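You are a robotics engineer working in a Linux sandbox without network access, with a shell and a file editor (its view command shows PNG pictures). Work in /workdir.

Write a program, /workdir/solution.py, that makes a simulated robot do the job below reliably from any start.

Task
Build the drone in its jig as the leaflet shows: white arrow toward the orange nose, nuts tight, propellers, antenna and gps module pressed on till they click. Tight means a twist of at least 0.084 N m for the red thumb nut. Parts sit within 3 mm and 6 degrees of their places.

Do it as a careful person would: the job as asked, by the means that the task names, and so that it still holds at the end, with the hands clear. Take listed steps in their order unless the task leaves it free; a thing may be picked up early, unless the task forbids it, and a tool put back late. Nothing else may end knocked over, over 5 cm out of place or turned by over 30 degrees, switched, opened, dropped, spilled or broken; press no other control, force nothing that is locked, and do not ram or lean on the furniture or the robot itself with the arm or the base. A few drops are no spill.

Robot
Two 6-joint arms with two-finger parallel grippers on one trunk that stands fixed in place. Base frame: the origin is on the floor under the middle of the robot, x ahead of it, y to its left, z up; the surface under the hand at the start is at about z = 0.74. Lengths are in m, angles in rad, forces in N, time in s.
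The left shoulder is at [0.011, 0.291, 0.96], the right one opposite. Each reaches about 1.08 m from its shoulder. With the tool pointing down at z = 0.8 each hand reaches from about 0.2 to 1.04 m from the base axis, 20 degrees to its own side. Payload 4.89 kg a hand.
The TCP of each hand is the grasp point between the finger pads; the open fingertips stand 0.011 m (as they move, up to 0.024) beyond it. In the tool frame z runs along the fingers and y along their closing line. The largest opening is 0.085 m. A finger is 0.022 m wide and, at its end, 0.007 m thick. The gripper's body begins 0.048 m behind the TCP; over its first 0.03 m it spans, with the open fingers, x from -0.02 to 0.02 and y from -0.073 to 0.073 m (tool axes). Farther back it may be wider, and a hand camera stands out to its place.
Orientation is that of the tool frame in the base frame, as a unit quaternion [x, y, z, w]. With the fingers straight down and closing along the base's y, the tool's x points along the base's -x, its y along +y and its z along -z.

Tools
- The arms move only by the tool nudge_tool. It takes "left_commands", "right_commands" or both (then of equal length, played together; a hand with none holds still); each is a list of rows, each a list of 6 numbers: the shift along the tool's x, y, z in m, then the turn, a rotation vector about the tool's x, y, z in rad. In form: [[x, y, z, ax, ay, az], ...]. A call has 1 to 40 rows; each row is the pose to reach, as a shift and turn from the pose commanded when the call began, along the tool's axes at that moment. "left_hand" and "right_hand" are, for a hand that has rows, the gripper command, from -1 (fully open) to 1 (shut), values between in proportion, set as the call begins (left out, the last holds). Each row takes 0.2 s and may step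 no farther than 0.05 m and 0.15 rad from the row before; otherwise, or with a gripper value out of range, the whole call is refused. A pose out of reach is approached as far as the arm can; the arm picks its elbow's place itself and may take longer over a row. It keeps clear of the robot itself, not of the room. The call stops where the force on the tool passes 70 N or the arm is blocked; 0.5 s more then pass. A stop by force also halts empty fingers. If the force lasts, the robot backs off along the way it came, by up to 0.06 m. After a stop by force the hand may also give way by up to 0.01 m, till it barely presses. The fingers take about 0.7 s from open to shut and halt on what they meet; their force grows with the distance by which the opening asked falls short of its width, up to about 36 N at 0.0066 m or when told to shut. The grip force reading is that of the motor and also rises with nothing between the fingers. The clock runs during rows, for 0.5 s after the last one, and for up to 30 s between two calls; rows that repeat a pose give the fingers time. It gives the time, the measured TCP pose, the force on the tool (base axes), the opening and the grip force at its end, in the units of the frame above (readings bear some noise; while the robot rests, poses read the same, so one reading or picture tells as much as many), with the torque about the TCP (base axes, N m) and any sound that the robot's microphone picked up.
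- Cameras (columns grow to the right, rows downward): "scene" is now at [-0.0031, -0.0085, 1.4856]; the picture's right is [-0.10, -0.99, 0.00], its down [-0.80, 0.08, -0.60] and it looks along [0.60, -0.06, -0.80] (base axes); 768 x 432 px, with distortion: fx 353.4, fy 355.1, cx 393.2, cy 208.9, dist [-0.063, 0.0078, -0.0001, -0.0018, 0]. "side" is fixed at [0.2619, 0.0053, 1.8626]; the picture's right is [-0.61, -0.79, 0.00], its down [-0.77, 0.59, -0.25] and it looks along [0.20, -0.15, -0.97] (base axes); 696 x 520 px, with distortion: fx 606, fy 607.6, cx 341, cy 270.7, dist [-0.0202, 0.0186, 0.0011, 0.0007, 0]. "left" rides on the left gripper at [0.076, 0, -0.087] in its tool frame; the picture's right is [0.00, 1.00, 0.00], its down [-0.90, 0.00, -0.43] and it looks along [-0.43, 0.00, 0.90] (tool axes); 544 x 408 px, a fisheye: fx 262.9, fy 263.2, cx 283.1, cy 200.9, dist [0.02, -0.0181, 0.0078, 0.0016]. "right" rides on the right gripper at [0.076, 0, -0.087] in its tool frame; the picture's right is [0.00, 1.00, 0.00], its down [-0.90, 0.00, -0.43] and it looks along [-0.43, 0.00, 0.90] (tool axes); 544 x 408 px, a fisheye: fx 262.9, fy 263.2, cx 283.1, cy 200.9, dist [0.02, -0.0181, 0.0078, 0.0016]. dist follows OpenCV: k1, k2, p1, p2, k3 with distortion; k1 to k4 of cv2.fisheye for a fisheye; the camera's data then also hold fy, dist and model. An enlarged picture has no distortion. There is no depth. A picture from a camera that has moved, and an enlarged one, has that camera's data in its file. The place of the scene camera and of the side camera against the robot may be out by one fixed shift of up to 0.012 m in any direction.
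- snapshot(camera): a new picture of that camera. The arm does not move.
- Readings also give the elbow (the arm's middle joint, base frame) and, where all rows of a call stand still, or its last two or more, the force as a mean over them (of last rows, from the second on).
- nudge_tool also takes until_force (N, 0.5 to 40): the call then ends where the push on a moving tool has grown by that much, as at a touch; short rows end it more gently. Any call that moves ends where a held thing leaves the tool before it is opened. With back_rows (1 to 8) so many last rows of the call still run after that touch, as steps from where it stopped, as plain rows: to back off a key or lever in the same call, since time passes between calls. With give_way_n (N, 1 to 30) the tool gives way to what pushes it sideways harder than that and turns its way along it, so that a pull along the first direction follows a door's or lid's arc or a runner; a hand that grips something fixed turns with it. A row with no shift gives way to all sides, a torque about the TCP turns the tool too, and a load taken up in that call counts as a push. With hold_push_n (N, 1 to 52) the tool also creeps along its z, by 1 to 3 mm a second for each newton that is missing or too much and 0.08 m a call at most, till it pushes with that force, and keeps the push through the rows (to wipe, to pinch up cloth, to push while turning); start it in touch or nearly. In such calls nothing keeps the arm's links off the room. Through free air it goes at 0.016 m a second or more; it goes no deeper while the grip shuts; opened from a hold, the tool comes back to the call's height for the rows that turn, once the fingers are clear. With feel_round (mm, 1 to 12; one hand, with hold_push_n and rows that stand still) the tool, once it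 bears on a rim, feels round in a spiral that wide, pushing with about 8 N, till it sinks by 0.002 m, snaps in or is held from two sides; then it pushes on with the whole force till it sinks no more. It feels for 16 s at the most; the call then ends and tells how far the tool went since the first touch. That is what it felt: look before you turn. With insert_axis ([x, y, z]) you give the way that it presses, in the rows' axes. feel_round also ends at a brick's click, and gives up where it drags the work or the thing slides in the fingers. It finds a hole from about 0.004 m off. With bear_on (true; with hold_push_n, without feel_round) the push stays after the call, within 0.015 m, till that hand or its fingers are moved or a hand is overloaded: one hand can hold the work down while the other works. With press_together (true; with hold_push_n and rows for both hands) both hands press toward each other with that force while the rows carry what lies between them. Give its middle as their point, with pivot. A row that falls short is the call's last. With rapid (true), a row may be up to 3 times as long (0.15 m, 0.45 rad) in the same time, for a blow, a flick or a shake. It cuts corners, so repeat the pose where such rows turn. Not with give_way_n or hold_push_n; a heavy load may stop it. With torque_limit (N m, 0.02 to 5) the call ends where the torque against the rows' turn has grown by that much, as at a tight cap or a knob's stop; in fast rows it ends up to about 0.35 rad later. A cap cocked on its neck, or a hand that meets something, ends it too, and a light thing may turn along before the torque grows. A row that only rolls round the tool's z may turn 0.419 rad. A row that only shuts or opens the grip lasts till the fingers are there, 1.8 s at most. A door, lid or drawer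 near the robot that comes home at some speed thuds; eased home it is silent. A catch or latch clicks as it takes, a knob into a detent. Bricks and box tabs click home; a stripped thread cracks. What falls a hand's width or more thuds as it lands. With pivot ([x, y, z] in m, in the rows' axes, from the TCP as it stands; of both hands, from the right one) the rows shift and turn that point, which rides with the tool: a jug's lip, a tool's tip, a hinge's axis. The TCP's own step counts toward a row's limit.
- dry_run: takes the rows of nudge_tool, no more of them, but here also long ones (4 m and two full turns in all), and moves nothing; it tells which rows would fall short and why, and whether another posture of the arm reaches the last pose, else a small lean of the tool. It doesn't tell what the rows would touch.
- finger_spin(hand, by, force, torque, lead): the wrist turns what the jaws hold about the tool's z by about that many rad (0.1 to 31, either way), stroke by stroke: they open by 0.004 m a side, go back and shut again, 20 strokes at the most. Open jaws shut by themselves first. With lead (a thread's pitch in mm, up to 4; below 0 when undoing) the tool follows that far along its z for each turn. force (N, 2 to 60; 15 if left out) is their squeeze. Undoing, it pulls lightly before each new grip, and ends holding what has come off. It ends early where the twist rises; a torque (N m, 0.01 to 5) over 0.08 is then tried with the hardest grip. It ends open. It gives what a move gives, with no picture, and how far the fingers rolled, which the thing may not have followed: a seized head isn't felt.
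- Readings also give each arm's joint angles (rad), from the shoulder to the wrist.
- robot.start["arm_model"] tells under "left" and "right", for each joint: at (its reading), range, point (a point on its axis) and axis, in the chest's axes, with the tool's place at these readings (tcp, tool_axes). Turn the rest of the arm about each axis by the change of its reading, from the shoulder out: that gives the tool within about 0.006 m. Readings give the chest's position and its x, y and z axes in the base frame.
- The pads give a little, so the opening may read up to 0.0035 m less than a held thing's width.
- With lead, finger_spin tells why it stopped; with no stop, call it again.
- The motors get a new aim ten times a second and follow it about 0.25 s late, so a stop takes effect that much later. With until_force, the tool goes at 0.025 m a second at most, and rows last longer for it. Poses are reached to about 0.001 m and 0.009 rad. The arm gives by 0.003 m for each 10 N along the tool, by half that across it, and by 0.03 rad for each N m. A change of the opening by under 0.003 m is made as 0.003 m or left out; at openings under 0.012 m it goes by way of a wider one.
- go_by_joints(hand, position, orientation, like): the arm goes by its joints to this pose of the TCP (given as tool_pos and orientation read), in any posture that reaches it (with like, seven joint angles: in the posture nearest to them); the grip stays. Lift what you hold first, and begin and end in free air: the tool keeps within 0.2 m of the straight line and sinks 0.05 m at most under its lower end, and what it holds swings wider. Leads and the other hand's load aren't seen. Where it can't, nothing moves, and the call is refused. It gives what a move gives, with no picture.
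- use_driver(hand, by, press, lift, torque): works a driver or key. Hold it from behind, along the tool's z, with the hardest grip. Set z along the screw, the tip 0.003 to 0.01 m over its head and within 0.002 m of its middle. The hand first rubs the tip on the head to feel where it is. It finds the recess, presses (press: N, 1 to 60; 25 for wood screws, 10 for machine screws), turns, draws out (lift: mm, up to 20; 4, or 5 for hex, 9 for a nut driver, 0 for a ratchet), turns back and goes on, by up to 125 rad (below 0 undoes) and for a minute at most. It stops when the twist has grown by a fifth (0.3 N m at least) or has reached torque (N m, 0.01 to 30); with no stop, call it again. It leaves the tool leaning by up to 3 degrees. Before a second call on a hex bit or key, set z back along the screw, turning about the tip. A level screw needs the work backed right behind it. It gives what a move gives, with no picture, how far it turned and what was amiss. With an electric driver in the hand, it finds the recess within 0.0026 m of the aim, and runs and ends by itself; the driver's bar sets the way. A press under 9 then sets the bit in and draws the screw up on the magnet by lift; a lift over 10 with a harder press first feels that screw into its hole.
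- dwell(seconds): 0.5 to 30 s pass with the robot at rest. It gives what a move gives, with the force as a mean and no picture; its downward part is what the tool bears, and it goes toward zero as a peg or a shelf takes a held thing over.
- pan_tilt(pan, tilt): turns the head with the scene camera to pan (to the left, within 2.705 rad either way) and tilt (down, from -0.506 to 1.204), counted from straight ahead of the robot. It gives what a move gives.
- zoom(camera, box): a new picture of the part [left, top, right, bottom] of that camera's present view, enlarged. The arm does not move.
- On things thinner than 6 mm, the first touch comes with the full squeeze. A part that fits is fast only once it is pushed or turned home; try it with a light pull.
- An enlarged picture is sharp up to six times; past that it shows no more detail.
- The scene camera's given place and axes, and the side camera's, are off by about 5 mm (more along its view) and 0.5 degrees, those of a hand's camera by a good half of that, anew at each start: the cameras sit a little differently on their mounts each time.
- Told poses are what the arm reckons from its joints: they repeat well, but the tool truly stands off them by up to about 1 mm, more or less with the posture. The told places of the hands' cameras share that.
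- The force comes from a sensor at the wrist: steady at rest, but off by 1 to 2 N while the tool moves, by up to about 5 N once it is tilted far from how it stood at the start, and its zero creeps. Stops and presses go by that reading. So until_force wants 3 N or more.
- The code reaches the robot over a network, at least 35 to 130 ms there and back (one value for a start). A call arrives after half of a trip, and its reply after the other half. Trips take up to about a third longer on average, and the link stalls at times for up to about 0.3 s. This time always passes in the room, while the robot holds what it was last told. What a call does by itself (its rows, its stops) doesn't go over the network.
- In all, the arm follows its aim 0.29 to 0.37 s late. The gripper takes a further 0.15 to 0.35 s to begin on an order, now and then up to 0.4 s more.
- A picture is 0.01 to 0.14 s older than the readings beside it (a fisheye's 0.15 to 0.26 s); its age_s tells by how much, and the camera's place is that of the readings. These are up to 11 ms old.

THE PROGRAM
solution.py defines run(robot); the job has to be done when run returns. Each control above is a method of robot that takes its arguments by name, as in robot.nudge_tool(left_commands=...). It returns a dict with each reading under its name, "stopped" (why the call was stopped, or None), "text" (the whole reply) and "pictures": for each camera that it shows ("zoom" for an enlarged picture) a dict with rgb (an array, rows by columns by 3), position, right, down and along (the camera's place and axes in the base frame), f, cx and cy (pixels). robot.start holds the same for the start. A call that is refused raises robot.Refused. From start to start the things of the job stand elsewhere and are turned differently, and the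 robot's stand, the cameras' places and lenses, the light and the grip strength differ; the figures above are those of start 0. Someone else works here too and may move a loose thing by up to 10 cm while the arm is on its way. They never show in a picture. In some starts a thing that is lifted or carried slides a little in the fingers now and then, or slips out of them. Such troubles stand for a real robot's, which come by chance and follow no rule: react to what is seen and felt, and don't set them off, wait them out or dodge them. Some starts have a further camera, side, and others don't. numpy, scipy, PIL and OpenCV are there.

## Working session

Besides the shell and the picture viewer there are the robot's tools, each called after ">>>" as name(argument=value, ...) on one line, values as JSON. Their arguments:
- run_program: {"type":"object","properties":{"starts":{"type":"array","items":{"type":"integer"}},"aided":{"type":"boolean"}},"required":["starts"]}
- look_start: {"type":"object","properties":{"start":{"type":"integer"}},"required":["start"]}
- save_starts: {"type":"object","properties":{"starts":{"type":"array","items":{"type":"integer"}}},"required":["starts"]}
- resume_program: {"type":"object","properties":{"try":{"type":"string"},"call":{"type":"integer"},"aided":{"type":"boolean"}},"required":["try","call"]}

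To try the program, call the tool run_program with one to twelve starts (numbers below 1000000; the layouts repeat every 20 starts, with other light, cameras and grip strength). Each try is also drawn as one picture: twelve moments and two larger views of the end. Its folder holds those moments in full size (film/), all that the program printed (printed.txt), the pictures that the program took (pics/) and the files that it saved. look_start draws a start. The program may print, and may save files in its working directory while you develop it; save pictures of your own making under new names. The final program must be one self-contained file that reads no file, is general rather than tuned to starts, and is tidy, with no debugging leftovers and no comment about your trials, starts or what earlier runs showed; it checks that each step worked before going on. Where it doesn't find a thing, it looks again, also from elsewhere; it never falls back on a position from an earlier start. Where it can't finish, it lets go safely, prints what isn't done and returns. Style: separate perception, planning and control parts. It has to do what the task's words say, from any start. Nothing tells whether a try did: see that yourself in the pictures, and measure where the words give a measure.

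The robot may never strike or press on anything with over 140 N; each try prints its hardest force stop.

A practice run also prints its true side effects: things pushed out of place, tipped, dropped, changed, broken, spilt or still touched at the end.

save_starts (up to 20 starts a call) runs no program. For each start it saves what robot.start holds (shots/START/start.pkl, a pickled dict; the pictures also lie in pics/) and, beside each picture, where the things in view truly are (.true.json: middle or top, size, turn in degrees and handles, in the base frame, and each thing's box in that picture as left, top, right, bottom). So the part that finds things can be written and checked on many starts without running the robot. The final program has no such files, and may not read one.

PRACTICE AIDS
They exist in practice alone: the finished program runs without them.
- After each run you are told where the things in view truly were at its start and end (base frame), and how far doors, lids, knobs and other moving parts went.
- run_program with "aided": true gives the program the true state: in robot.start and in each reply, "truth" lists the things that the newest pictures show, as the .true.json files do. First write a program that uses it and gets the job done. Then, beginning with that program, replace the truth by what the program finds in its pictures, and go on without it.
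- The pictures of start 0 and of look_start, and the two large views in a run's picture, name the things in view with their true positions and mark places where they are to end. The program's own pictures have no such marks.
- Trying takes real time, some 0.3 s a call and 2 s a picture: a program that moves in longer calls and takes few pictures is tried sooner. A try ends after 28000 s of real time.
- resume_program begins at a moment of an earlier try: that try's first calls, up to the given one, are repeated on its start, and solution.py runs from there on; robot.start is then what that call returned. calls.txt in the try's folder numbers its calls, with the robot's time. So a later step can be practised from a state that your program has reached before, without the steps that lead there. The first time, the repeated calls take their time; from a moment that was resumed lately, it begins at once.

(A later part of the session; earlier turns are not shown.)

```bash
cd /workdir; cat src/c_perception.py
```

```text
# ======================================================================================
# Perception
# ======================================================================================

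LEAST_LIKENESS, GOOD_LIKENESS = 0.25, 0.6
SWAY = (0.25, 0.001)    # how far a camera's place and direction may be off from one picture to the next
MAT_TINT = np.array([0.69, 0.86, 1.0], np.float32)
HUES = {        # middle and half width of the hue in degrees, least and greatest saturation
    "red": (0, 13, 0.30, 2), "orange": (24, 11, 0.50, 2), "tan": (29, 14, 0.22, 0.62),
    "yellow": (55, 14, 0.45, 2), "green": (132, 30, 0.20, 2), "teal": (177, 14, 0.30, 2),
    "blue": (226, 18, 0.43, 2), "purple": (274, 26, 0.18, 2), "pink": (331, 15, 0.25, 2),
    "brass": (42, 14, 0.50, 2), "mat": (205, 16, 0.15, 0.47), "wood": (36, 14, 0.14, 0.62),
}


def ramp(value, middle, width):
    return np.clip((value - middle) / width + 0.5, 0, 1)


class View:
    """One picture with its camera, and the gripper that stands in front of it."""

    def __init__(self, picture, mount, tool, opening, bias=(0, 0, 0)):
        self.rgb = np.asarray(picture["rgb"])
        self.size = np.array(self.rgb.shape[1::-1])
        self.focal = np.array([picture["f"], picture.get("fy", picture["f"])])
        self.centre = np.array([picture["cx"], picture["cy"]])
        self.fisheye = picture["dist"] if picture.get("model") == "fisheye" else None
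        self.told = shift(*1000 * np.asarray(picture["position"]) + bias)
        axes = np.array([picture["right"], picture["down"], picture["along"]]).T
        self.told[:3, :3] = Rotation.from_matrix(axes).as_matrix()
        self.mount = mount
        self.tool, self.gripper = tool, gripper_solids(opening)
        self.cache = {}

    @property
    def pose(self):
        return self.told @ self.mount

    @property
    def eye(self):
        return self.pose[:3, 3]

    def lens(self, local):
        """Pixels of points in the camera's axes."""
        if self.fisheye is None:
            return local[:, :2] / np.maximum(local[:, 2:], 1) * self.focal + self.centre
        off_axis = np.maximum(np.hypot(local[:, 0], local[:, 1]), 1e-9)
        angle = np.arctan2(off_axis, local[:, 2])
        angle = angle * np.polyval(np.r_[self.fisheye[::-1], 1], np.minimum(angle, 1.3) ** 2)
        return local[:, :2] * (angle / off_axis)[:, None] * self.focal + self.centre

    def project(self, points):
        return self.lens(apply(inverse(self.pose), np.atleast_2d(points)))

    def ray(self, pixel):
        return self.pose[:3, :3] @ np.r_[(pixel - self.centre) / self.focal, 1]

    def on_level(self, pixel, z):
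        ray = self.ray(pixel)
        return self.eye + ray * (z - self.eye[2]) / ray[2]

    def depth(self, point):
        return apply(inverse(self.pose), point)[2]

    def covers(self, pixels, margin=2):
        return ((pixels >= margin) & (pixels <= self.size - 1 - margin)).all(axis=1)

    def cached(self, key, make):
        if key not in self.cache:
            self.cache[key] = make()
        return self.cache[key]

    def lab(self):
        return self.cached("lab", lambda: cv2.GaussianBlur(
            cv2.cvtColor(self.rgb.astype(np.float32) / 255, cv2.COLOR_RGB2Lab), (0, 0), 0.9))

    def gain(self):
        """Channel gains that give the mat its true tint and a brightness of one."""
        sample = self.rgb[::6, ::6].astype(np.float32) / 255
        hue, saturation, value = cv2.split(cv2.cvtColor(sample, cv2.COLOR_RGB2HSV))
        mat = (hue > 190) & (hue < 222) & (saturation > 0.18) & (saturation < 0.5) & (value > 0.3)
        if mat.mean() < 0.04:
            return np.full(3, 1.3, np.float32)
        return MAT_TINT / np.median(sample[mat], axis=0)

    def hsv(self, step):
        small = cv2.resize(self.rgb[:self.size[1] // step * step, :self.size[0] // step * step],
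                           tuple(self.size // step), interpolation=cv2.INTER_AREA)
        balanced = small.astype(np.float32) / 255 * self.cached("gain", self.gain)
        return cv2.split(cv2.cvtColor(balanced, cv2.COLOR_RGB2HSV))

    def blind(self, step):
        """Where the gripper hides the scene, in the picture reduced by step."""
        mask = np.zeros(tuple(self.size // step)[::-1], np.uint8)
        for solid in self.gripper:
            fill_hull(mask, (self.project(apply(self.tool, solid.corners)) + 0.5) / step - 0.5, 1)
        return mask > 0

    def colour(self, name, step=1):
        """How much each pixel of the picture, reduced by step, has this colour (0 to 1)."""
        def make():
            hue, saturation, value = self.cached(("hsv", step), lambda: self.hsv(step))
            plain = 1 - ramp(saturation, 0.17, 0.10)
            if name == "grey":
                share = np.maximum(plain * (1 - ramp(value, 0.95, 0.2)), 1 - ramp(value, 0.30, 0.15))
            elif name == "silver":
                share = plain * ramp(value, 0.52, 0.2)
            elif name == "white":
                share = (1 - ramp(saturation, 0.22, 0.14)) * ramp(value, 0.72, 0.3)
            else:
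                middle, width, least, most = HUES[name]
                share = ((1 - ramp(np.abs(wrap(hue - middle, 360)), width, 6)) * ramp(value, 0.16, 0.1)
                         * ramp(saturation, least, 0.12) * (1 - ramp(saturation, most, 0.12)))
            return (share * ~self.cached(("blind", step), lambda: self.blind(step))).astype(np.float32)
        return self.cached((name, step), make)


def fill_hull(image, pixels, value):
    hull = cv2.convexHull(np.round(np.clip(pixels, -4000, 4000) * 8).astype(np.int32))
    cv2.fillConvexPoly(image, hull, value, cv2.LINE_8, 3)


def hidden(points, eye, place, solids):
    """Which points these solids, standing at place, hide from eye."""
    back = inverse(place)
    points, eye = apply(back, points), apply(back, eye)
    way = eye - points
    rise = np.where(np.abs(way[:, 2]) < 1e-6, 1e-6, way[:, 2])
    covered = np.zeros(len(points), bool)
    for solid in (solid for solid in solids if np.max(solid.top - solid.bottom) > 0.3):
        middle = solid.outline.mean(axis=0)
        spokes = solid.outline - middle
        lengths = np.linalg.norm(spokes, axis=1, keepdims=True)
        a, b = (solid.bottom + 0.1 - points[:, 2]) / rise, (solid.top - 0.1 - points[:, 2]) / rise
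        enter, leave = np.maximum(np.minimum(a, b), 0.002), np.minimum(np.maximum(a, b), 1)
        starts, ends = (points[:, :2] + way[:, :2] * t[:, None] for t in (enter, leave))
        near = np.linalg.norm((starts + ends) / 2 - middle, axis=1) < (
            lengths.max() + np.linalg.norm(ends - starts, axis=1) / 2)
        test = np.flatnonzero((leave > enter) & near & ~covered)
        if len(test):
            covered[test] = crosses(middle + spokes * (1 - 0.25 / lengths), starts[test], ends[test])
    return covered


# Rough poses: slide a drawing of the part over the picture's colours.

def slide(view, shape, place, slack):
    """The best likeness of the part within slack of place, at the same height, and that pose."""
    middle = apply(place, shape.key_point)
    depth = view.depth(middle)
    step = max(1, int(round(view.focal[0] / depth / (1.2 if shape.key_radius > 9 else 2.0))))
    scale = view.focal[0] / depth / step
    to_camera = inverse(view.pose) @ place
    outlines = [(view.lens(apply(to_camera, solid.corners)) + 0.5) / step - 0.5 for solid in shape.solids]
    rim, margin = max(2, int(3 * scale)), int(np.ceil(slack * scale))
    corner = np.floor(np.vstack(outlines).min(axis=0)).astype(int) - rim
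    size = np.ceil(np.vstack(outlines).max(axis=0)).astype(int) + rim + 1 - corner
    if depth < 40 or size.max() > 600:
        return 0.0, place
    colours = list(dict.fromkeys(solid.colour for solid in shape.solids))
    drawing = np.zeros(size[::-1], np.uint8)
    layers = list(zip(shape.solids, outlines))
    for solid, outline in layers if inverse(to_camera)[2, 3] > 0 else layers[::-1]:
        fill_hull(drawing, outline - corner, 1 + colours.index(solid.colour))
    unknown = drawing == 1 + (colours + [None]).index(None)
    window = np.array([[1, 0, corner[0] - margin], [0, 1, corner[1] - margin]], float)
    likeness, total = 0.0, 1e-9
    for index, colour in enumerate(colours):
        own = drawing == index + 1
        if colour is None or not own.any():
            continue
        around = (cv2.dilate(own.astype(np.uint8), np.ones((2 * rim + 1,) * 2)) > 0) & ~own & ~unknown
        weight = np.sqrt(own.sum()) * (1.5 if colour == shape.key_colour else 1)
        template = own / own.sum() - 0.8 * around / max(around.sum(), 1)
        patch = cv2.warpAffine(view.colour(colour, step), window, tuple(size + 2 * margin),
                               flags=cv2.INTER_NEAREST | cv2.WARP_INVERSE_MAP)
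        likeness = likeness + weight * cv2.matchTemplate(patch, template.astype(np.float32), cv2.TM_CCORR)
        total += weight
    if np.ndim(likeness) == 0:
        return 0.0, place
    _, best, _, where = cv2.minMaxLoc(likeness)
    pixel = view.project(middle)[0] + (np.array(where) - margin) * step
    return best / total, shift(*(view.on_level(pixel, middle[2]) - middle)) @ place


def turned_about(place, point, turn):
    """The pose turned by a rotation vector (base axes) about a point of the part."""
    pivot = apply(place, point)
    return shift(*pivot) @ pose(turn=turn) @ shift(*-pivot) @ place


def meeting_point(views, points):
    """Where the lines of sight through these points, one for each view, come closest, and by how far they miss it."""
    rays = [point - view.eye for point, view in zip(points, views)]
    across = [np.eye(3) * 1.001 - np.outer(ray, ray) / (ray @ ray) for ray in rays]
    meeting = np.linalg.solve(sum(across), sum(a @ point for a, point in zip(across, points)))
    return meeting, max(np.linalg.norm(a @ (meeting - point)) for a, point in zip(across, points))


def match(views, shape, place, slack):
    """The likeness of a part within slack of place, and its pose; with two views, at the height where both see it."""
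    likenesses, places = zip(*(slide(view, shape, place, slack) for view in views))
    point, miss = meeting_point(views, [apply(other, shape.key_point) for other in places])
    return np.mean(likenesses) - 0.03 * miss, shift(*point - apply(place, shape.key_point)) @ place


def polish(views, shape, likeness, place, free=False):
    """Climb to the best likeness by turning the part; if free, also by tipping it."""
    for angle in (0.1, 0.05, 0.025):
        turns = [place[:3, 2] * angle] if shape.symmetry else []
        turns += [place[:3, axis] * angle * 2 for axis in (0, 1) if free]
        for turn, sign in itertools.product(turns, (1, -1)):
            for _ in range(3):
                tried = match(views, shape, turned_about(place, shape.key_point, sign * turn), 3)
                if tried[0] <= likeness + 0.002:
                    break
                likeness, place = tried
    return likeness, place


def key_patches(view, shape):
    """Middles of the patches that have the part's telling colour and size, the clearest first."""
    z = MAT_Z + shape.rest + shape.key_point[2]
    scale = view.focal[0] / view.depth(view.on_level(view.size / 2, z))
    step = max(1, int(shape.key_radius * scale / 5))
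    share, radius = view.colour(shape.key_colour, step), shape.key_radius * scale / step
    peak = cv2.GaussianBlur(share, (0, 0), 0.7 * radius) - cv2.GaussianBlur(share, (0, 0), 1.8 * radius)
    tops = (peak == cv2.dilate(peak, np.ones((int(radius) * 2 + 1,) * 2))) & (peak > 0.05)
    rows, columns = np.nonzero(tops)
    return [view.on_level((np.array([c, r]) + 0.5) * step - 0.5, z)
            for r, c in sorted(zip(rows, columns), key=lambda rc: -peak[rc])]


@lru_cache(maxsize=None)
def attitudes(shape, most):
    """The ways in which a part may lie, upright or tilted by up to most, with its telling patch at the origin."""
    own = ALL_ROUND[:24 // shape.symmetry] if shape.symmetry else [0.0]
    if most:
        tilted = [pitch(angle) @ spin(turn) for angle in np.arange(1, 9) * np.pi / 8 if angle <= most
                  for turn in own[::1 if len(own) < 12 else 2]]
        turns = [spin(side) @ turn for turn in tilted if np.ptp(apply(turn, shape.corners)[:, 2]) < 90
                 for side in (ALL_ROUND if tilt(turn) < 3 else ALL_ROUND[:2])]
    else:
        turns = [spin(angle) @ pitch(shape.leans[len(shape.leans) // 2]) for angle in own]
    return [turn @ shift(*-np.array(shape.key_point)) for turn in turns]


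def lowest(shape, place):
    return apply(place, shape.corners)[:, 2].min()


def recognise(views, shape, places, most, keep):
    """The likeliest poses near these places, as pairs of likeness and pose; most bounds the tilt."""
    best = []
    for likeness, place in sorted((match(views, shape, place, 0.7 * shape.key_radius) for place in places),
                                  key=lambda tried: -tried[0]):
        if len(best) < keep and all(differ(shape, place, other) > 0.45 for _, other in best):
            best.append((likeness, place))
    best = [polish(views, shape, *tried, free=most > 0) for tried in best]
    eyes = [apply(inverse(place), views[-1].eye) for _, place in best]
    return [tried for tried, eye in zip(best, eyes) if not most or np.arccos(eye[2] / np.linalg.norm(eye)) < most + 0.4]


def differ(shape, place, other):
    """The angle between two poses of a part, as far as its symmetry lets it show."""
    if not shape.symmetry:
        return angle_between(turned_like(place, other), other)
    return min(angle_between(place @ spin(2 * np.pi * k / shape.symmetry), other) for k in range(shape.symmetry))


# Exact poses: draw the part's edges onto the edges in the pictures.

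@dataclass
class Fit:
    pose: np.ndarray
    support: float      # share of the visible edge points that lie on an edge of the picture
    points: int = 0     # how many are visible
    mount: np.ndarray = None


def edge_offsets(view, pixels, normals, scales, reach):
    """For each point, the offsets (mm) and strengths of the clearest edges across it."""
    span = int(2.5 * reach * np.median(scales)) + 3
    offsets = np.arange(-span, span + 0.1, 0.5)
    along = turned(normals, np.pi / 2)[:, None]
    line = (pixels[:, None] + offsets[:, None] * normals[:, None]).astype(np.float32)
    profile = sum(cv2.remap(view.lab(), (line + side * along).astype(np.float32), None, cv2.INTER_LINEAR,
                            borderMode=cv2.BORDER_REPLICATE) for side in (-1.5, 0, 1.5)) / 3
    slope = np.linalg.norm(profile[:, 2:] - profile[:, :-2], axis=2)
    before, here, after = slope[:, :-2], slope[:, 1:-1], slope[:, 2:]
    strength = np.where((here >= before) & (here > after) & (here > 0.8), here, 0)
    exact = offsets[2:-2] + 0.25 * (before - after) / np.minimum(before - 2 * here + after, -1e-6)
    best = np.argsort(-strength, axis=1)[:, :5]
    return (np.take_along_axis(exact, best, 1) / scales[:, None],
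< truncated lines 298-360 >
...dle) @ twist(change[:6]) @ shift(*-shape.middle)
        for view, sway in zip(views, change[12:].reshape(-1, 6)):
            view.mount = view.mount @ twist(change[6:12] + sway)
    mount = last.mount @ twist(moved[6:12])
    pixel = np.mean([view.depth(apply(place, shape.middle)) / view.focal[0] for view in views])
    on_edge = (np.abs(offsets - (slopes @ change)[:, None]) < max(0.22, 0.9 * pixel)) & (strengths > 1.5)
    support = on_edge.any(axis=1).sum() / max(len(offsets), 45)
    return Fit(last.told @ mount @ inverse(views[-1].pose) @ place, support, len(offsets), mount)


def best_fit(fits):
    return max(fits, key=lambda fit: fit.support, default=Fit(np.eye(4), 0.0))


def locate(views, shape, guess, slack, others=()):
    """The exact pose of a loose part within slack of guess: lying as usual if that fits, else like guess."""
    likeness, rough = polish(views, shape, *match(views, shape, guess, slack))
    if likeness < LEAST_LIKENESS:
        return Fit(guess, 0.0)
    pivot = np.array(shape.key_point)
    level = shift(*apply(rough, pivot)) @ spin(heading(rough))
    usual = best_fit(fit_edges(views, shape, level @ pitch(angle) @ shift(*-pivot),
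                               (2, 3, 0.01 if shape.stubby else 0.1, 0.05), 2.0, others)
                     for angle in shape.leans if tilt(guess) < 1)
    if usual.support > 0.78:
        return usual
    tipped = best_fit(fit_edges(views, shape, start, (2, 3, 0.1, 0.05), 2.0, others) for start in (guess, rough))
    return tipped if tipped.support > usual.support + 0.06 else usual


def search(views, bench, item, slack):
    """The exact pose of an item in two views: within slack of where it was, or farther off and lying in any way."""
    shape, points, sightings = item.shape, [], []
    known, others = [other for other in bench.items if other is not item], bench.covers(item, item.pose)
    for pair in itertools.product(*(new_patches(view, shape, known)[:6] for view in views)):
        point, miss = meeting_point(views, pair)
        if miss < 0.4 * shape.key_radius and TABLE_Z - 5 < point[2] < MAT_Z + 100:
            points.append(point)
    for point in sorted(points, key=lambda point: apart(point, item.key))[:3]:
        for most in (0, bench.most_tilt(shape)):
            places = [shift(*point) @ attitude for attitude in attitudes(shape, most)]
            places = [place for place in places if bench.sunk(shape, place) < 3 + 0.7 * shape.key_radius]
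            sightings += recognise(views, shape, places, most, 6)
    sightings.sort(key=lambda sighting: 0.03 * tilt(sighting[1]) - sighting[0])
    fits = [locate(views, shape, place, 6, others) for _, place in sightings[:8]]
    fits.append(locate(views, shape, item.pose, slack, others))
    count = max(fit.points for fit in fits) + 1

    def merit(fit):
        return (1.5 * (fit.support - 0.4) * fit.points / count + match(views, shape, fit.pose, 1)[0]
                - 0.03 * tilt(fit.pose) - 0.05 * max(0, bench.sunk(shape, fit.pose) - 2.5))

    return max((fit for fit in fits if bench.sunk(shape, fit.pose) < 15), key=merit, default=Fit(item.pose, 0.0))


def locate_held(view, shape, guess):
    """The pose of a part in the fingers: as it was gripped if that fits, else sunk or swung between the pads."""
    turning = 0.02 if shape.symmetry else 1e-4
    firm = fit_edges([view], shape, guess, (1, 0.3, 0.004 if shape.stubby else 0.04, turning), 2.0)
    if firm.support > 0.7:
        return firm
    pads = view.tool @ shift(z=18)
    slips = [shift(z=-sunk) @ pads @ pitch(angle) @ inverse(pads) @ guess
             for sunk in (0, 2, 4, 6, 8) for angle in np.linspace(-0.3, 0.3, 7)]
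    slips = sorted(slips, key=lambda slip: -slide(view, shape, slip, 1.5)[0])[:10]
    slid = best_fit(fit_edges([view], shape, slip, (1, 1, 0.02 if shape.stubby else 0.08, turning), 2.0)
                    for slip in [guess, *slips])
    return slid if slid.support > firm.support + 0.1 else firm


def locate_seated(view, shape, seat, others):
    """The pose of a part that has been let go in its seat; a propeller may have turned meanwhile."""
    turn = 0.0
    if shape.symmetry == 3:
        turn = max(np.linspace(-1, 1, 41), key=lambda angle: slide(view, shape, seat @ spin(angle), 2)[0])
    return fit_edges([view], shape, seat @ spin(turn), (0.5, 1, 0.02, 0.03), 2.0, others)


def calibrate(views, guess):
    """The base plate's pose and the camera's mount, from pictures taken all around the plate."""
    seen = []
    for view in views:
        _, rough = polish([view], FRAME, *slide(view, FRAME, guess, 12))
        seen.append(fit_edges([view], FRAME, rough, (3, 3, 0.03, 0.05)).pose)

    def misfit(x):
        back = inverse(seen[0] @ twist(x[:6]))
        gaps = [untwist(back @ view.told @ twist(x[6:]) @ inverse(view.pose) @ place)
                for view, place in zip(views, seen)]
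        return np.r_[(np.array(gaps) * [1, 1, 0.5, 100, 100, 200]).ravel(), x[6:] * np.repeat([0.03, 15], 3)]

    x = least_squares(misfit, np.zeros(12)).x
    for view in views:
        view.mount = twist(x[6:])
    return fit_edges(views, FRAME, seen[0] @ twist(x[:6]), (3, 3, 0.002, 0.05), 0.5, mount_spread=(3, 0.006))


# The bench: the mat, the parts on and around it, and whatever else stands there.

@dataclass(eq=False)
class Item:
    shape: Shape
    pose: np.ndarray
    mounted: bool = False
    moves: int = 0      # how often it has been put aside

    @property
    def key(self):
        return apply(self.pose, self.shape.key_point)


def joined(carrier, items):
    """A shape, in the carrier's axes, that has the edges of these items too."""
    shape = copy(carrier.shape)
    for item in items:
        place, rods = inverse(carrier.pose) @ item.pose, item.shape.rods
        shape.edge(apply(place, item.shape.points), item.shape.tangents @ place[:3, :3].T)
        shape.rods = np.vstack([shape.rods, np.c_[apply(place, rods[:, :3]), rods[:, 3:6] @ place[:3, :3].T, rods[:, 6]]])
    return shape


def locate_carrier(views, carrier, mounted, others):
    """The pose of the part that is to carry another one; the base plate is known by all that is mounted on it."""
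    shape = joined(carrier, [item for item in mounted if item is not carrier]) if carrier.shape is FRAME else carrier.shape
    still = fit_edges(views, shape, carrier.pose, (0.4, 0.2, 0.002, 0.004), 0.8, others)
    if still.support > 0.6:
        return still
    moved = fit_edges(views, shape, carrier.pose, (3, 0.2, 0.002, 0.02), 3.0, others)
    return moved if moved.support > still.support + 0.08 else still


def grid(low, high, cell):
    """Middles of the cells of a map, indexed by x and y."""
    return np.stack(np.meshgrid(*(np.arange(a, b, cell) for a, b in zip(low, high)), indexing="ij"), axis=-1)


def sample(image, pixels):
    columns, rows = np.clip(np.round(pixels), 0, np.array(image.shape[::-1]) - 1).astype(int).T
    return image[rows, columns]


def find_mat(views, otherwise):
    """The four corners of the blue mat, if the views show it."""
    cells = grid((150, -1000), (1300, 1000), 4.0)
    points, blue = at_height(cells.reshape(-1, 2), MAT_Z), np.zeros(cells.shape[:2], bool)
    for view in views:
        pixels = view.project(points)
        blue |= (view.covers(pixels) & (sample(view.colour("mat"), pixels) > 0.5)).reshape(blue.shape)
    blue = cv2.morphologyEx(blue.astype(np.uint8), cv2.MORPH_OPEN, np.ones((5, 5)))
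    count, labels, stats, _ = cv2.connectedComponentsWithStats(cv2.morphologyEx(blue, cv2.MORPH_CLOSE, np.ones((9, 9))))
    if count < 2 or stats[1:, cv2.CC_STAT_AREA].max() < 3000:
        return otherwise
    largest = labels == 1 + stats[1:, cv2.CC_STAT_AREA].argmax()
    return cv2.boxPoints(cv2.minAreaRect(cells[largest].astype(np.float32))).astype(float)


def is_new(view, shape, point, known):
    """Whether a patch of the part's telling colour, seen at point, belongs to none of the known items."""
    pixel = view.project(point)[0]
    return all(apart(view.on_level(pixel, item.key[2]), item.key) > 0.8 * max(shape.key_radius, item.shape.key_radius) + 2
               for item in known if shape.key_colour in (solid.colour for solid in item.shape.solids))


def new_patches(view, shape, known):
    return [point for point in key_patches(view, shape) if is_new(view, shape, point, known)]


def find_items(views, shape, count, most, known, doubt):
    """The count likeliest parts of this shape, tilted by up to most, besides the known items.

    doubt(shape, point) counts against a sighting at a point.
    """
    def likeliest(sightings):
        found = []
        for merit, likeness, place, view in sorted(sightings, key=lambda sighting: -sighting[0]):
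            item = Item(shape, place)
            if likeness > LEAST_LIKENESS and is_new(view, shape, item.key, known + [other for _, other in found]):
                found.append((merit, item))
        return found[:count]

    def sight(view, point, bound):
        pixel = view.project(point)[0]
        places = [shift(*view.on_level(pixel, max(point[2], MAT_Z - lowest(shape, attitude)))) @ attitude
                  for attitude in attitudes(shape, bound)]
        return [(likeness - 0.1 * (bound > 0) - doubt(shape, apply(place, shape.key_point)), likeness, place, view)
                for likeness, place in recognise([view], shape, places, bound, keep=1)]

    patches = [(view, point) for view in views
               for point in [p for p in new_patches(view, shape, known) if doubt(shape, p) < 1][:count + 12]]
    upright = [sight(view, point, 0)[0] for view, point in patches]
    clear = [item for merit, item in likeliest(upright) if merit > GOOD_LIKENESS]
    if len(clear) == count:
        return clear
    unclear = [patches[k] for k in np.argsort([-sighting[0] for sighting in upright])
               if is_new(patches[k][0], shape, patches[k][1], clear)]
    return [item for _, item in likeliest(sum((sight(*patch, most) for patch in unclear[:8]), upright))]


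class Bench:
    """What is where: the items, and a map of the heights around them."""

    CELL = 2.0

    def __init__(self, mat):
        self.mat, self.items = mat, []
        self.misses, self.failed_grips = [], []     # sightings that a close look didn't confirm; tool poses
        self.fallen = set()                         # shapes of which a part may lie in any way
        self.low = mat.min(axis=0) - 240
        self.cells = grid(self.low, mat.max(axis=0) + 240, self.CELL)
        on_mat = inside(mat, self.cells.reshape(-1, 2)).reshape(self.cells.shape[:2]).astype(np.uint8)
        self.inland = self.CELL * cv2.distanceTransform(on_mat, cv2.DIST_L2, 3)     # distance to the mat's edge
        self.floor = np.where(on_mat, MAT_Z, TABLE_Z).astype(np.float32)
        self.clutter = on_mat == 0

    def doubt(self, shape, point):
        """How much it tells against a sighting that it lies far off the mat, or where a close look found nothing."""
        outside = -cv2.pointPolygonTest(self.mat.astype(np.float32), tuple(map(float, point[:2])), True)
        misses = sum(miss.shape is shape and apart(miss.key, point) < 15 for miss in self.misses)
        return 0.8 * (1 - 0.7 ** misses) + np.interp(outside, [20, 150, 160], [0, 0.19, 1])

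    def sunk(self, shape, place):
        """How deep a part at this pose would reach into the mat or the table."""
        corners = apply(place, shape.corners)
        return (np.where(sample(self.inland, self.index(corners)) > 8, MAT_Z, TABLE_Z) - corners[:, 2]).max()

    def most_tilt(self, shape):
        if shape in self.fallen:
            return np.pi / 2 if shape is CLAMP else np.pi       # the clamp plate is alike on both sides
        return 1.7 if shape.topples else 0.8

    @property
    def mounted(self):
        return [item for item in self.items if item.mounted]

    def loose(self, shape=None):
        return [item for item in self.items if not item.mounted and shape in (None, item.shape)]

    def covers(self, besides, near):
        """Poses and solids of the other items near a pose: they may hide a part there."""
        return [(item.pose, item.shape.solids) for item in self.items
                if item is not besides and apart(item.pose, near) < 150]

    def take_stock(self, views, known=()):
        """Find anew all parts that are still needed, besides the known ones."""
        self.items = self.mounted + list(known)
        for shape in PARTS:
            needed = shape.count - sum(item.shape is shape for item in self.items)
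            if needed > 0:
                self.items += find_items(views, shape, needed, self.most_tilt(shape), self.items, self.doubt)
        self.note_clutter(views)

    def note_clutter(self, views):
        """Mark where the nearest picture shows neither bare mat or table nor one of the items."""
        points = np.dstack([self.cells, self.floor]).reshape(-1, 3)
        nearest = np.full(len(points), np.inf)
        for view in views:
            drawn = np.zeros_like(view.blind(2), np.uint8)
            for item in self.items:
                for solid in item.shape.solids:
                    fill_hull(drawn, view.project(apply(item.pose, solid.corners)) / 2, 1)
            pixels, distance = view.project(points), np.linalg.norm(points - view.eye, axis=1)
            shown = np.flatnonzero(view.covers(pixels) & ~sample(view.blind(2), pixels / 2) & (distance < nearest))
            explained, mat, wood = (sample(image, pixels[shown] / 2) > 0.3 for image in (
                cv2.dilate(drawn, np.ones((5, 5))), view.colour("mat", 2), view.colour("wood", 2)))
            self.clutter.flat[shown] = ~(explained | mat | wood & (self.inland.flat[shown] < 10))
            nearest[shown] = distance[shown]

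    def heights(self, besides=()):
        """The height map without some items; clutter is taken to be the taller the wider it is."""
        clutter = cv2.morphologyEx(self.clutter.astype(np.uint8), cv2.MORPH_OPEN, np.ones((2, 2)))
        width = cv2.distanceTransform(cv2.morphologyEx(clutter, cv2.MORPH_CLOSE, np.ones((7, 7))), cv2.DIST_L2, 3)
        tallest = np.where(self.cells[..., 0] < self.mat[:, 0].min(), 0, 200)    # in front lies the room's floor
        heights = self.floor + np.minimum(2.5 * self.CELL * width + 3 * (width > 0), tallest)
        layers = [apply(item.pose, solid.corners) for item in self.items if item not in besides
                  for solid in item.shape.solids]
        drawn = np.zeros_like(self.floor)
        for corners in sorted(layers, key=lambda corners: corners[:, 2].max()):
            fill_hull(drawn, self.index(corners), corners[:, 2].max())
        return np.maximum(heights, drawn).astype(np.float32)

    def index(self, points):
        return (points[:, 1::-1] - self.low[::-1]) / self.CELL

    def clearance(self, heights, points):
        """How far each point stands above the height map."""
        return points[:, 2] - sample(heights, self.index(points))
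```

```bash
cd /workdir; sed -n 295,362p src/c_perception.py; cat src/d_planning.py
```

```text
    exact = offsets[2:-2] + 0.25 * (before - after) / np.minimum(before - 2 * here + after, -1e-6)
    best = np.argsort(-strength, axis=1)[:, :5]
    return (np.take_along_axis(exact, best, 1) / scales[:, None],
            np.minimum(np.take_along_axis(strength, best, 1), 8) ** 2)


def edge_terms(view, shape, place, shown, reach):
    """Edges found near the part's, and how a change of its pose or the camera's mount moves these."""
    to_camera = inverse(view.pose) @ place
    points, tangents = (a[shown] for a in shape.edges(inverse(to_camera)[:3, 3]))
    local = apply(to_camera, points)
    pixels = view.lens(local)
    along = view.lens(apply(to_camera, points + 0.1 * tangents)) - pixels
    normals = turned(along / np.maximum(np.linalg.norm(along, axis=1, keepdims=True), 1e-9), np.pi / 2)
    offsets, strengths = edge_offsets(view, pixels, normals, view.focal[0] / local[:, 2], reach)
    pull = np.c_[normals, -(normals * local[:, :2]).sum(axis=1) / local[:, 2]]
    own = pull @ to_camera[:3, :3]
    return offsets, strengths, np.c_[own, np.cross(points - shape.middle, own), -pull, -np.cross(local, pull)]


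def visible_edges(view, shape, place, others):
    points, tangents = shape.edges(apply(inverse(place), view.eye))
    points = apply(place, points)
    sight = points - view.eye
    end_on = np.abs((tangents @ place[:3, :3].T * sight).sum(axis=1)) > 0.97 * np.linalg.norm(sight, axis=1)
    shown = view.covers(view.project(points)) & ~end_on
    for where, solids in [(place, shape.solids), (view.tool, view.gripper), *others]:
        shown[shown] = ~hidden(points[shown], view.eye, where, solids)
    return shown


def edge_pixels(view, shape, place, others=()):
    points = shape.edges(apply(inverse(place), view.eye))[0]
    return view.project(apply(place, points[visible_edges(view, shape, place, others)]))


def fit_edges(views, shape, guess, spread, reach=1.2, others=(), mount_spread=(0, 0)):
    """The pose near guess, as the last view has it, at which the part's edges lie on those of the pictures.

    spread tells how far off guess may be (sideways, upward, in tilt, in heading); others are the
    poses and solids of things that may hide it.  The views may sway a little against each other;
    with mount_spread, the mount of their camera is corrected as well.
    """
    last, views = views[-1], [copy(view) for view in views]
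    sways = [SWAY if len(views) > 1 else (0, 0)] * len(views)
    doubt = np.r_[np.array(spread)[[0, 0, 1, 2, 2, 3]], np.repeat([mount_spread, *sways], 3)] + 1e-7
    firmness, moved, place = np.diag(doubt ** -2.0), np.zeros(len(doubt)), guess
    stages = [r for r in (3.0, 2.0, 1.2, 0.8, 0.5, 0.35, 0.22, 0.15) if r <= reach]
    for stage, width in enumerate(stages):
        if stage in (0, len(stages) - 3):
            shown = [visible_edges(view, shape, place, others) for view in views]
        terms = [(*found, np.c_[slopes, np.kron(own, slopes[:, 6:])])
                 for view, some, own in zip(views, shown, np.eye(len(views))) if some.any()
                 for *found, slopes in [edge_terms(view, shape, place, some, width)]]
        if not terms:
            return Fit(guess, 0.0)
        offsets, strengths, slopes = (np.vstack(column) for column in zip(*terms))
        change = np.zeros(len(doubt))
        for _ in range(6):
            belief = strengths * np.exp(-0.5 * ((offsets - (slopes @ change)[:, None]) / width) ** 2)
            belief /= belief.sum(axis=1, keepdims=True) + 3
            noise = max(0.3, width) ** 2
            change = np.linalg.solve((slopes.T * belief.sum(axis=1)) @ slopes / noise + firmness,
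                                     slopes.T @ (belief * offsets).sum(axis=1) / noise - firmness @ moved)
        moved += change
        place = place @ shift(*shape.middle) @ twist(change[:6]) @ shift(*-shape.middle)
        for view, sway in zip(views, change[12:].reshape(-1, 6)):
            view.mount = view.mount @ twist(change[6:12] + sway)


# ======================================================================================
# Planning
# ======================================================================================

FINGER_GAP = 3.0        # between each pad and a part before the fingers shut
MOST_ROLL = 2.85        # of the wrist, either way
MOST_LEAN = 1.15        # of the hand against the vertical
DETOUR = 12.0           # the cost of putting a part aside to take it anew


class ArmModel:
    """The links of one arm, to tell how a tool pose stretches it and rolls its wrist."""

    def __init__(self, start, name):
        model = start["arm_model"][name]
        chest = shift(*1000 * np.array(start["chest position"]))
        chest[:3, :3] = np.array(start["chest axes"]).T
        points = apply(chest, 1000 * np.array([*model["point"], model["tcp"]]))
        axes = np.array(model["axis"]) @ chest[:3, :3].T
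        self.shoulder = points[0]
        self.length = np.linalg.norm(np.cross(np.diff(points[[1, 3, 4]], axis=0), axes[1]), axis=1).sum()
        self.sideways = (points[5] - points[0]) @ axes[1]
        self.wrist = abs((points[7] - points[4]) @ axes[5])
        self.hand = abs((points[7] - points[5]) @ axes[6])

    def bend(self, tool):
        """At a tool pose: the length that the arm has to spare, its wrist's roll and the wrist's height."""
        zx, zy, zz = tool[:3, 2]
        x, y, z = tool[:3, 3] - self.hand * tool[:3, 2] - self.shoulder
        swing = np.arctan2(y, x) - np.arcsin(self.sideways / max(np.hypot(x, y), abs(self.sideways)))
        c, s = np.cos(swing), np.sin(swing)
        outward = np.array([-zz * c, -zz * s, zx * c + zy * s])
        outward /= np.linalg.norm(outward)
        wrist = np.array([x + self.sideways * s, y - self.sideways * c, z]) - self.wrist * outward
        roll = np.arctan2(outward @ tool[:3, 1], -outward @ tool[:3, 0])
        return self.length - np.linalg.norm(wrist), roll, wrist[2] + self.shoulder[2]

    def strain(self, tool):
        """A cost for working at a tool pose and a little above it; infinite if the arm can't."""
        spare, roll, height = self.bend(tool)
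        if spare < 16 or abs(roll) > MOST_ROLL or height < MAT_Z + 125 or lean(tool) > MOST_LEAN:
            return np.inf
        return 60 / spare + 0.4 * abs(roll) + 4 * lean(tool) ** 2

    def within_reach(self, tool, pivot):
        """A tool pose, swung about pivot toward the shoulder as far as it takes to reach it."""
        axis = np.cross(pivot - self.shoulder, (0, 0, 1)) / apart(pivot, self.shoulder)
        for angle in np.arange(0, 0.75, 0.05):
            swung = shift(*pivot) @ pose(turn=angle * axis) @ shift(*-pivot) @ tool
            if self.bend(swung)[0] > 16:
                break
        return swung

    def drawn_in(self, tool):
        """A tool pose, shifted toward the shoulder as far as it takes to reach it."""
        inward = (self.shoulder - tool[:3, 3]) * (1, 1, 0) / apart(self.shoulder, tool)
        return shift(*inward * 1.2 * max(0, 14 - self.bend(tool)[0])) @ tool

    def turn_between(self, start, end):
        """The turn about the vertical from start to end that keeps the wrist within its range."""
        needed = self.bend(start)[1] - self.bend(end)[1]
        return needed + wrap(heading(end) - heading(start) - needed)


def viewpoint(point, side, offset=(35, 0, 110)):
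    """The tool pose, fingers down, in whose axes point lies at offset."""
    return tool_down(point, side) @ shift(*-np.array(offset, float))


def between(start, end, share, turn):
    """A pose on the way from start to end that turns by turn about the vertical."""
    rest = Rotation.from_matrix((spin(turn) @ start)[:3, :3].T @ end[:3, :3]).as_rotvec()
    result = spin(share * turn) @ start @ pose(turn=share * rest)
    result[:3, 3] = start[:3, 3] + share * (end[:3, 3] - start[:3, 3])
    return result


def face_points(corners, spacing=4.0):
    """Points around and in the middle of a face."""
    points = [corners.mean(axis=0)]
    for a, b in zip(corners, np.roll(corners, -1, axis=0)):
        points += list(np.linspace(a, b, int(np.linalg.norm(b - a) / spacing) + 1, endpoint=False))
    return np.array(points)


@lru_cache(maxsize=None)
def gripper_points(opening):
    camera, wrist = Solid(rectangle(22, 95, -22, 22), -110, -72, None), Solid(circle(0, 0, 42), -290, -118, None)
    solids = [*gripper_solids(opening), camera, wrist]
    return np.vstack([face_points(at_height(solid.outline, solid.top)) for solid in solids])


@lru_cache(maxsize=None)
def part_points(shape):
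    return np.vstack([face_points(face) for solid in shape.solids for face in np.split(solid.corners, 2)])


def fouls(item, tool, width):
    """Whether the gripper, at a tool pose, meets the item anywhere but between its pads."""
    points = apply(inverse(tool) @ item.pose, part_points(item.shape))
    return any(((points > solid.corners.min(axis=0)) & (points < solid.corners.max(axis=0))).all(axis=1).any()
               for opening in (width + 2, width + 2 * FINGER_GAP) for solid in gripper_solids(opening))


def crowding(bench, heights, tool, opening):
    """A cost for how deep the gripper reaches into the height map."""
    depth = np.clip(1.0 - bench.clearance(heights, apply(tool, gripper_points(round(opening)))), 0, 8)
    return depth.max() + 0.2 * depth.sum()


def route(bench, heights, arm, start, end, points):
    """Poses from start to end, or to above it, that keep these points of the tool clear of the height map."""
    turn = arm.turn_between(start, end)
    count = int(max(apart(start, end) / 15, abs(turn) / 0.15, angle_between(start, end) / 0.1)) + 2
    poses = [start, *(arm.drawn_in(between(start, end, share, turn)) for share in np.linspace(0, 1, count)[1:-1]), end]
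    widened = cv2.dilate(heights, np.ones((9, 9)))
    needed = np.array([p[2, 3] + max(0, 7 - bench.clearance(widened, apply(p, points)).min()) for p in poses])
    level = np.minimum(np.maximum.accumulate(needed), np.maximum.accumulate(needed[::-1])[::-1])
    level = np.maximum(level, np.maximum(np.r_[level[1:], level[-1]], np.r_[level[0], level[:-1]]))
    return [shift(z=z - p[2, 3]) @ p for p, z in zip(poses, level)]


@lru_cache(maxsize=None)
def seat_turns(shape):
    """The turns about its axis with which a part fits its seat."""
    count = 12 if shape.symmetry in (0, 3) else shape.symmetry
    return [spin(2 * np.pi * k / count) for k in range(count)]


def seat_of(place):
    return place.carrier.item.pose @ place.seat


@dataclass
class Plan:
    hand: "Hand"
    item: Item
    grip: Grip
    lift: float
    cost: float
    place: Place = None         # None if the item is only to be put aside
    turn: np.ndarray = None     # of the part about its axis, in its seat

    @property
    def grasp(self):
        """The tool's pose when it takes the item."""
        return shift(z=self.lift) @ self.item.pose @ self.grip.tool

    @property
    def held(self):
        """The part's pose in the tool's axes."""
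        return inverse(self.grasp) @ self.item.pose

    @property
    def seat(self):
        return seat_of(self.place) @ self.turn


def sits(shape, where, seat):
    error = untwist(inverse(seat) @ (where if shape.symmetry in (1, 4) else turned_like(where, seat)))
    return np.abs(error[:3]).max() < 2.5 and np.abs(error[3:]).max() < 0.08


def on_its_way_in(item, place):
    """The seat, turned like the item, if the item is on its bolts, shaft or socket already."""
    if place is None:
        return None
    offset = inverse(seat_of(place)) @ item.pose
    period = 2 * np.pi / item.shape.symmetry if item.shape.symmetry in (1, 4) else 1e-9
    twisted = wrap(heading(offset), period)
    if apart(offset, (0, 0)) < 2.5 and -4 < offset[2, 3] < place.depth - 2 and tilt(offset) < 0.2 and abs(twisted) < 0.12:
        return seat_of(place) @ spin(heading(offset) - twisted)
    return None


def failures(bench, tips):
    """How often grips have failed with the fingertips about there; one from the same direction counts twice."""
    return sum(1 + (angle_between(tips, other) < 0.2) for other in bench.failed_grips
               if apart(tips, other) < 7 and abs(tips[:3, 1] @ other[:3, 1]) > 0.9)


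def ways_to_take(bench, heights, hands, item):
    """Plans, as yet without a place, for the grips that a hand reaches; the best first."""
    plans, least = [], np.inf
    for grip in sorted(item.shape.grips, key=lambda grip: grip.cost):
        lowest_tool = item.pose @ grip.tool
        if grip.cost > least and not grip.mounts or lean(lowest_tool) > MOST_LEAN or abs(lowest_tool[2, 1]) > 0.7:
            continue
        for lift in np.linspace(0, grip.lift, 3):
            tool = shift(z=lift) @ lowest_tool
            strains = [hand.arm.strain(tool) + apart(hand.pose, tool) / 250 for hand in hands]
            cost = (grip.cost + lift + crowding(bench, heights, tool, grip.width + 2 * FINGER_GAP)
                    + 7 * failures(bench, tool @ shift(z=tip_length(grip.width))))
            if grip.mounts or cost + min(strains) < least and not fouls(item, tool, grip.width):
                least = min(least, cost + min(strains))
                plans += [Plan(hand, item, grip, lift, cost + strain) for hand, strain in zip(hands, strains) if strain < np.inf]
    return sorted(plans, key=lambda plan: plan.cost)


def plan_move(bench, hands, item, place):
    """The best way to bring an item to a place, or else aside; None if no hand reaches it."""
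    heights = bench.heights([item])
    takes = ways_to_take(bench, heights, hands, item)
    if not takes:
        return None
    best = replace(takes[0], cost=takes[0].cost + DETOUR * (1 + 3 * item.moves + 4 * (item.shape is ANTENNA)))
    for take in takes if place else []:
        if take.cost < best.cost and take.grip.mounts:
            tool = inverse(take.held)
            for turn in seat_turns(item.shape):
                put = seat_of(place) @ turn @ tool
                cost = take.cost + take.hand.arm.strain(put)
                for opening in (take.grip.width, take.grip.width + 8):
                    cost += crowding(bench, heights, put, opening) / 2 if cost < best.cost else 0
                if cost < best.cost:
                    best = replace(take, cost=cost, place=place, turn=turn)
    return best


def choose(bench, hands, items, places):
    """The best plan for any of the items: for one that is half in already, else for the nearest free place."""
    plans = []
    for item in items:
        begun = [place for place in places if on_its_way_in(item, place) is not None]
        crowds = {place: len(set(in_the_way(bench, place)) - {item}) for place in begun or places}
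        place = min(crowds, key=lambda place: (crowds[place], apart(seat_of(place), item.pose)), default=None)
        if plan := plan_move(bench, hands, item, place):
            plans.append(replace(plan, cost=plan.cost + 20 * crowds.get(place, 0) - 1000 * len(begun)))
    return min(plans, key=lambda plan: plan.cost, default=None)


def in_the_way(bench, place, margin=14):
    """The loose items that lie under or close to the part of a place."""
    seat = seat_of(place)
    outline, items = apply(seat, part_points(place.shape))[:, :2], []
    for item in bench.loose():
        points = apply(item.pose, part_points(item.shape))
        points = points[points[:, 2] > seat[2, 3] - margin, :2]
        stands = item.shape is ANTENNA and tilt(item.pose) < 0.3
        if not stands and apart(item.pose, seat) < 200 and cdist(outline, points).min(initial=margin) < margin:
            items.append(item)
    return items


def way_off(jig, shape, place):
    """The poses through which a part is lifted; one that hangs on a bolt is levelled about it and drawn off."""
    normal, poses, height = place[:3, 2], [place], 24
    for tip in apply(jig, np.array(BOLT_TIPS)):
        if tilt(place) < 0.8 and hidden(tip[None] - (0, 0, 45), tip, place, shape.solids)[0]:
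            hole = tip + (0, 0, normal @ (apply(place, (0, 0, 2)) - tip) / normal[2])
            turn = np.cross(normal, (0, 0, 1)) / np.sinc(tilt(place) / np.pi)
            poses = [shift(*hole) @ pose(turn=share * turn) @ shift(*-hole) @ place for share in np.linspace(0, 1, 9)]
            rise = (apply(place, shape.corners) - apply(poses[-1], shape.corners))[:, 2].max()
            poses = [shift(z=z) @ turned_pose for z, turned_pose in zip(np.linspace(0, rise, 9), poses)]
            height = max(MAT_Z + BOLT_TOP + 4 - poses[-1][2, 3], 10)
            break
    return poses[1:] + [shift(z=z) @ poses[-1] for z in np.linspace(0, height, int(height / 5) + 2)[1:]]


def look_back(setbacks):
    """How far back from the mat's middle to survey it; after setbacks, from other places."""
    return (0, 0, 70, -60)[setbacks % 4]


def resting_pose(shape, held, opening):
    """A held part on level ground at the origin, as close to its way of resting as the hand can set it down."""
    points = apply(inverse(held), gripper_points(round(opening)))
    tips = gripper_points(round(opening))[:, 2] > -10
    rests = [pitch(shape.leans[len(shape.leans) // 2])]
    if shape is ANTENNA:        # it can't stand on its plug
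        rests = [pitch(np.pi / 2) @ spin(angle) for angle in ALL_ROUND]
    rest = max(rests, key=lambda turn: apply(turn, points[~tips])[:, 2].min()) @ shift(*-shape.middle)
    tool = rest @ inverse(held)
    axis = np.cross(tool[:3, 2], (0, 0, -1))
    for angle in np.arange(0, lean(tool) + 0.1, 0.1):
        place = pose(turn=angle * axis / (np.linalg.norm(axis) + 1e-9)) @ rest
        place = shift(z=-lowest(shape, place)) @ place
        if lean(place @ inverse(held)) < MOST_LEAN - 0.1 and (apply(place, points)[:, 2] > np.where(tips, -7, 3)).all():
            break
    return place


def free_spot(bench, hands, hand, jig):
    """A pose on the mat, clear of the drone and handy for both arms, for what a hand holds."""
    item, heights = hand.item, bench.heights([hand.item])
    cells, resting = bench.cells[::6, ::6].reshape(-1, 2), resting_pose(item.shape, hand.held, hand.opening + 8)
    radius = np.linalg.norm(item.shape.corners - item.shape.middle, axis=1).max() + 20 * (tilt(resting) > 0.3)
    bare = (heights == MAT_Z) & (bench.inland > 15)
    room = bench.CELL * cv2.distanceTransform(bare.astype(np.uint8), cv2.DIST_L2, 3)[::6, ::6].ravel() - radius
    costs = (cdist(cells, [other.arm.shoulder[:2] for other in hands]).max(axis=1)
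             + 0.5 * np.linalg.norm(cells - item.key[:2], axis=1) + 20 * np.maximum(22 - room, 0)
             + 20 * np.maximum(135 + radius - np.linalg.norm(cells - jig[:2, 3], axis=1), 0))
    options = []
    for k, angle in itertools.product(np.argsort(costs), ALL_ROUND[::2]):
        spot = shift(*cells[k], MAT_Z) @ spin(angle) @ resting
        tool = spot @ inverse(hand.held)
        if (strain := hand.arm.strain(tool)) < np.inf:
            room_cost = crowding(bench, heights, shift(z=8) @ tool, hand.opening + 8)
            options.append((costs[k] / 20 + strain + room_cost, spot))
        if len(options) == 500:
            break
    return min(options, key=lambda option: option[0], default=(0, item.pose))[1]


def approach_length(bench, plan):
    """From how far back the open fingers come at a part: clear of it and of what is around."""
    heights, width = bench.heights([plan.item]), plan.grip.width
    length = min(tip_length(width) - apply(plan.held, plan.item.shape.corners)[:, 2].min() + 14, 55)
    while length < 100 and crowding(bench, heights, plan.grasp @ shift(z=10 - length), width + 2 * FINGER_GAP):
        length += 10
    return length
```

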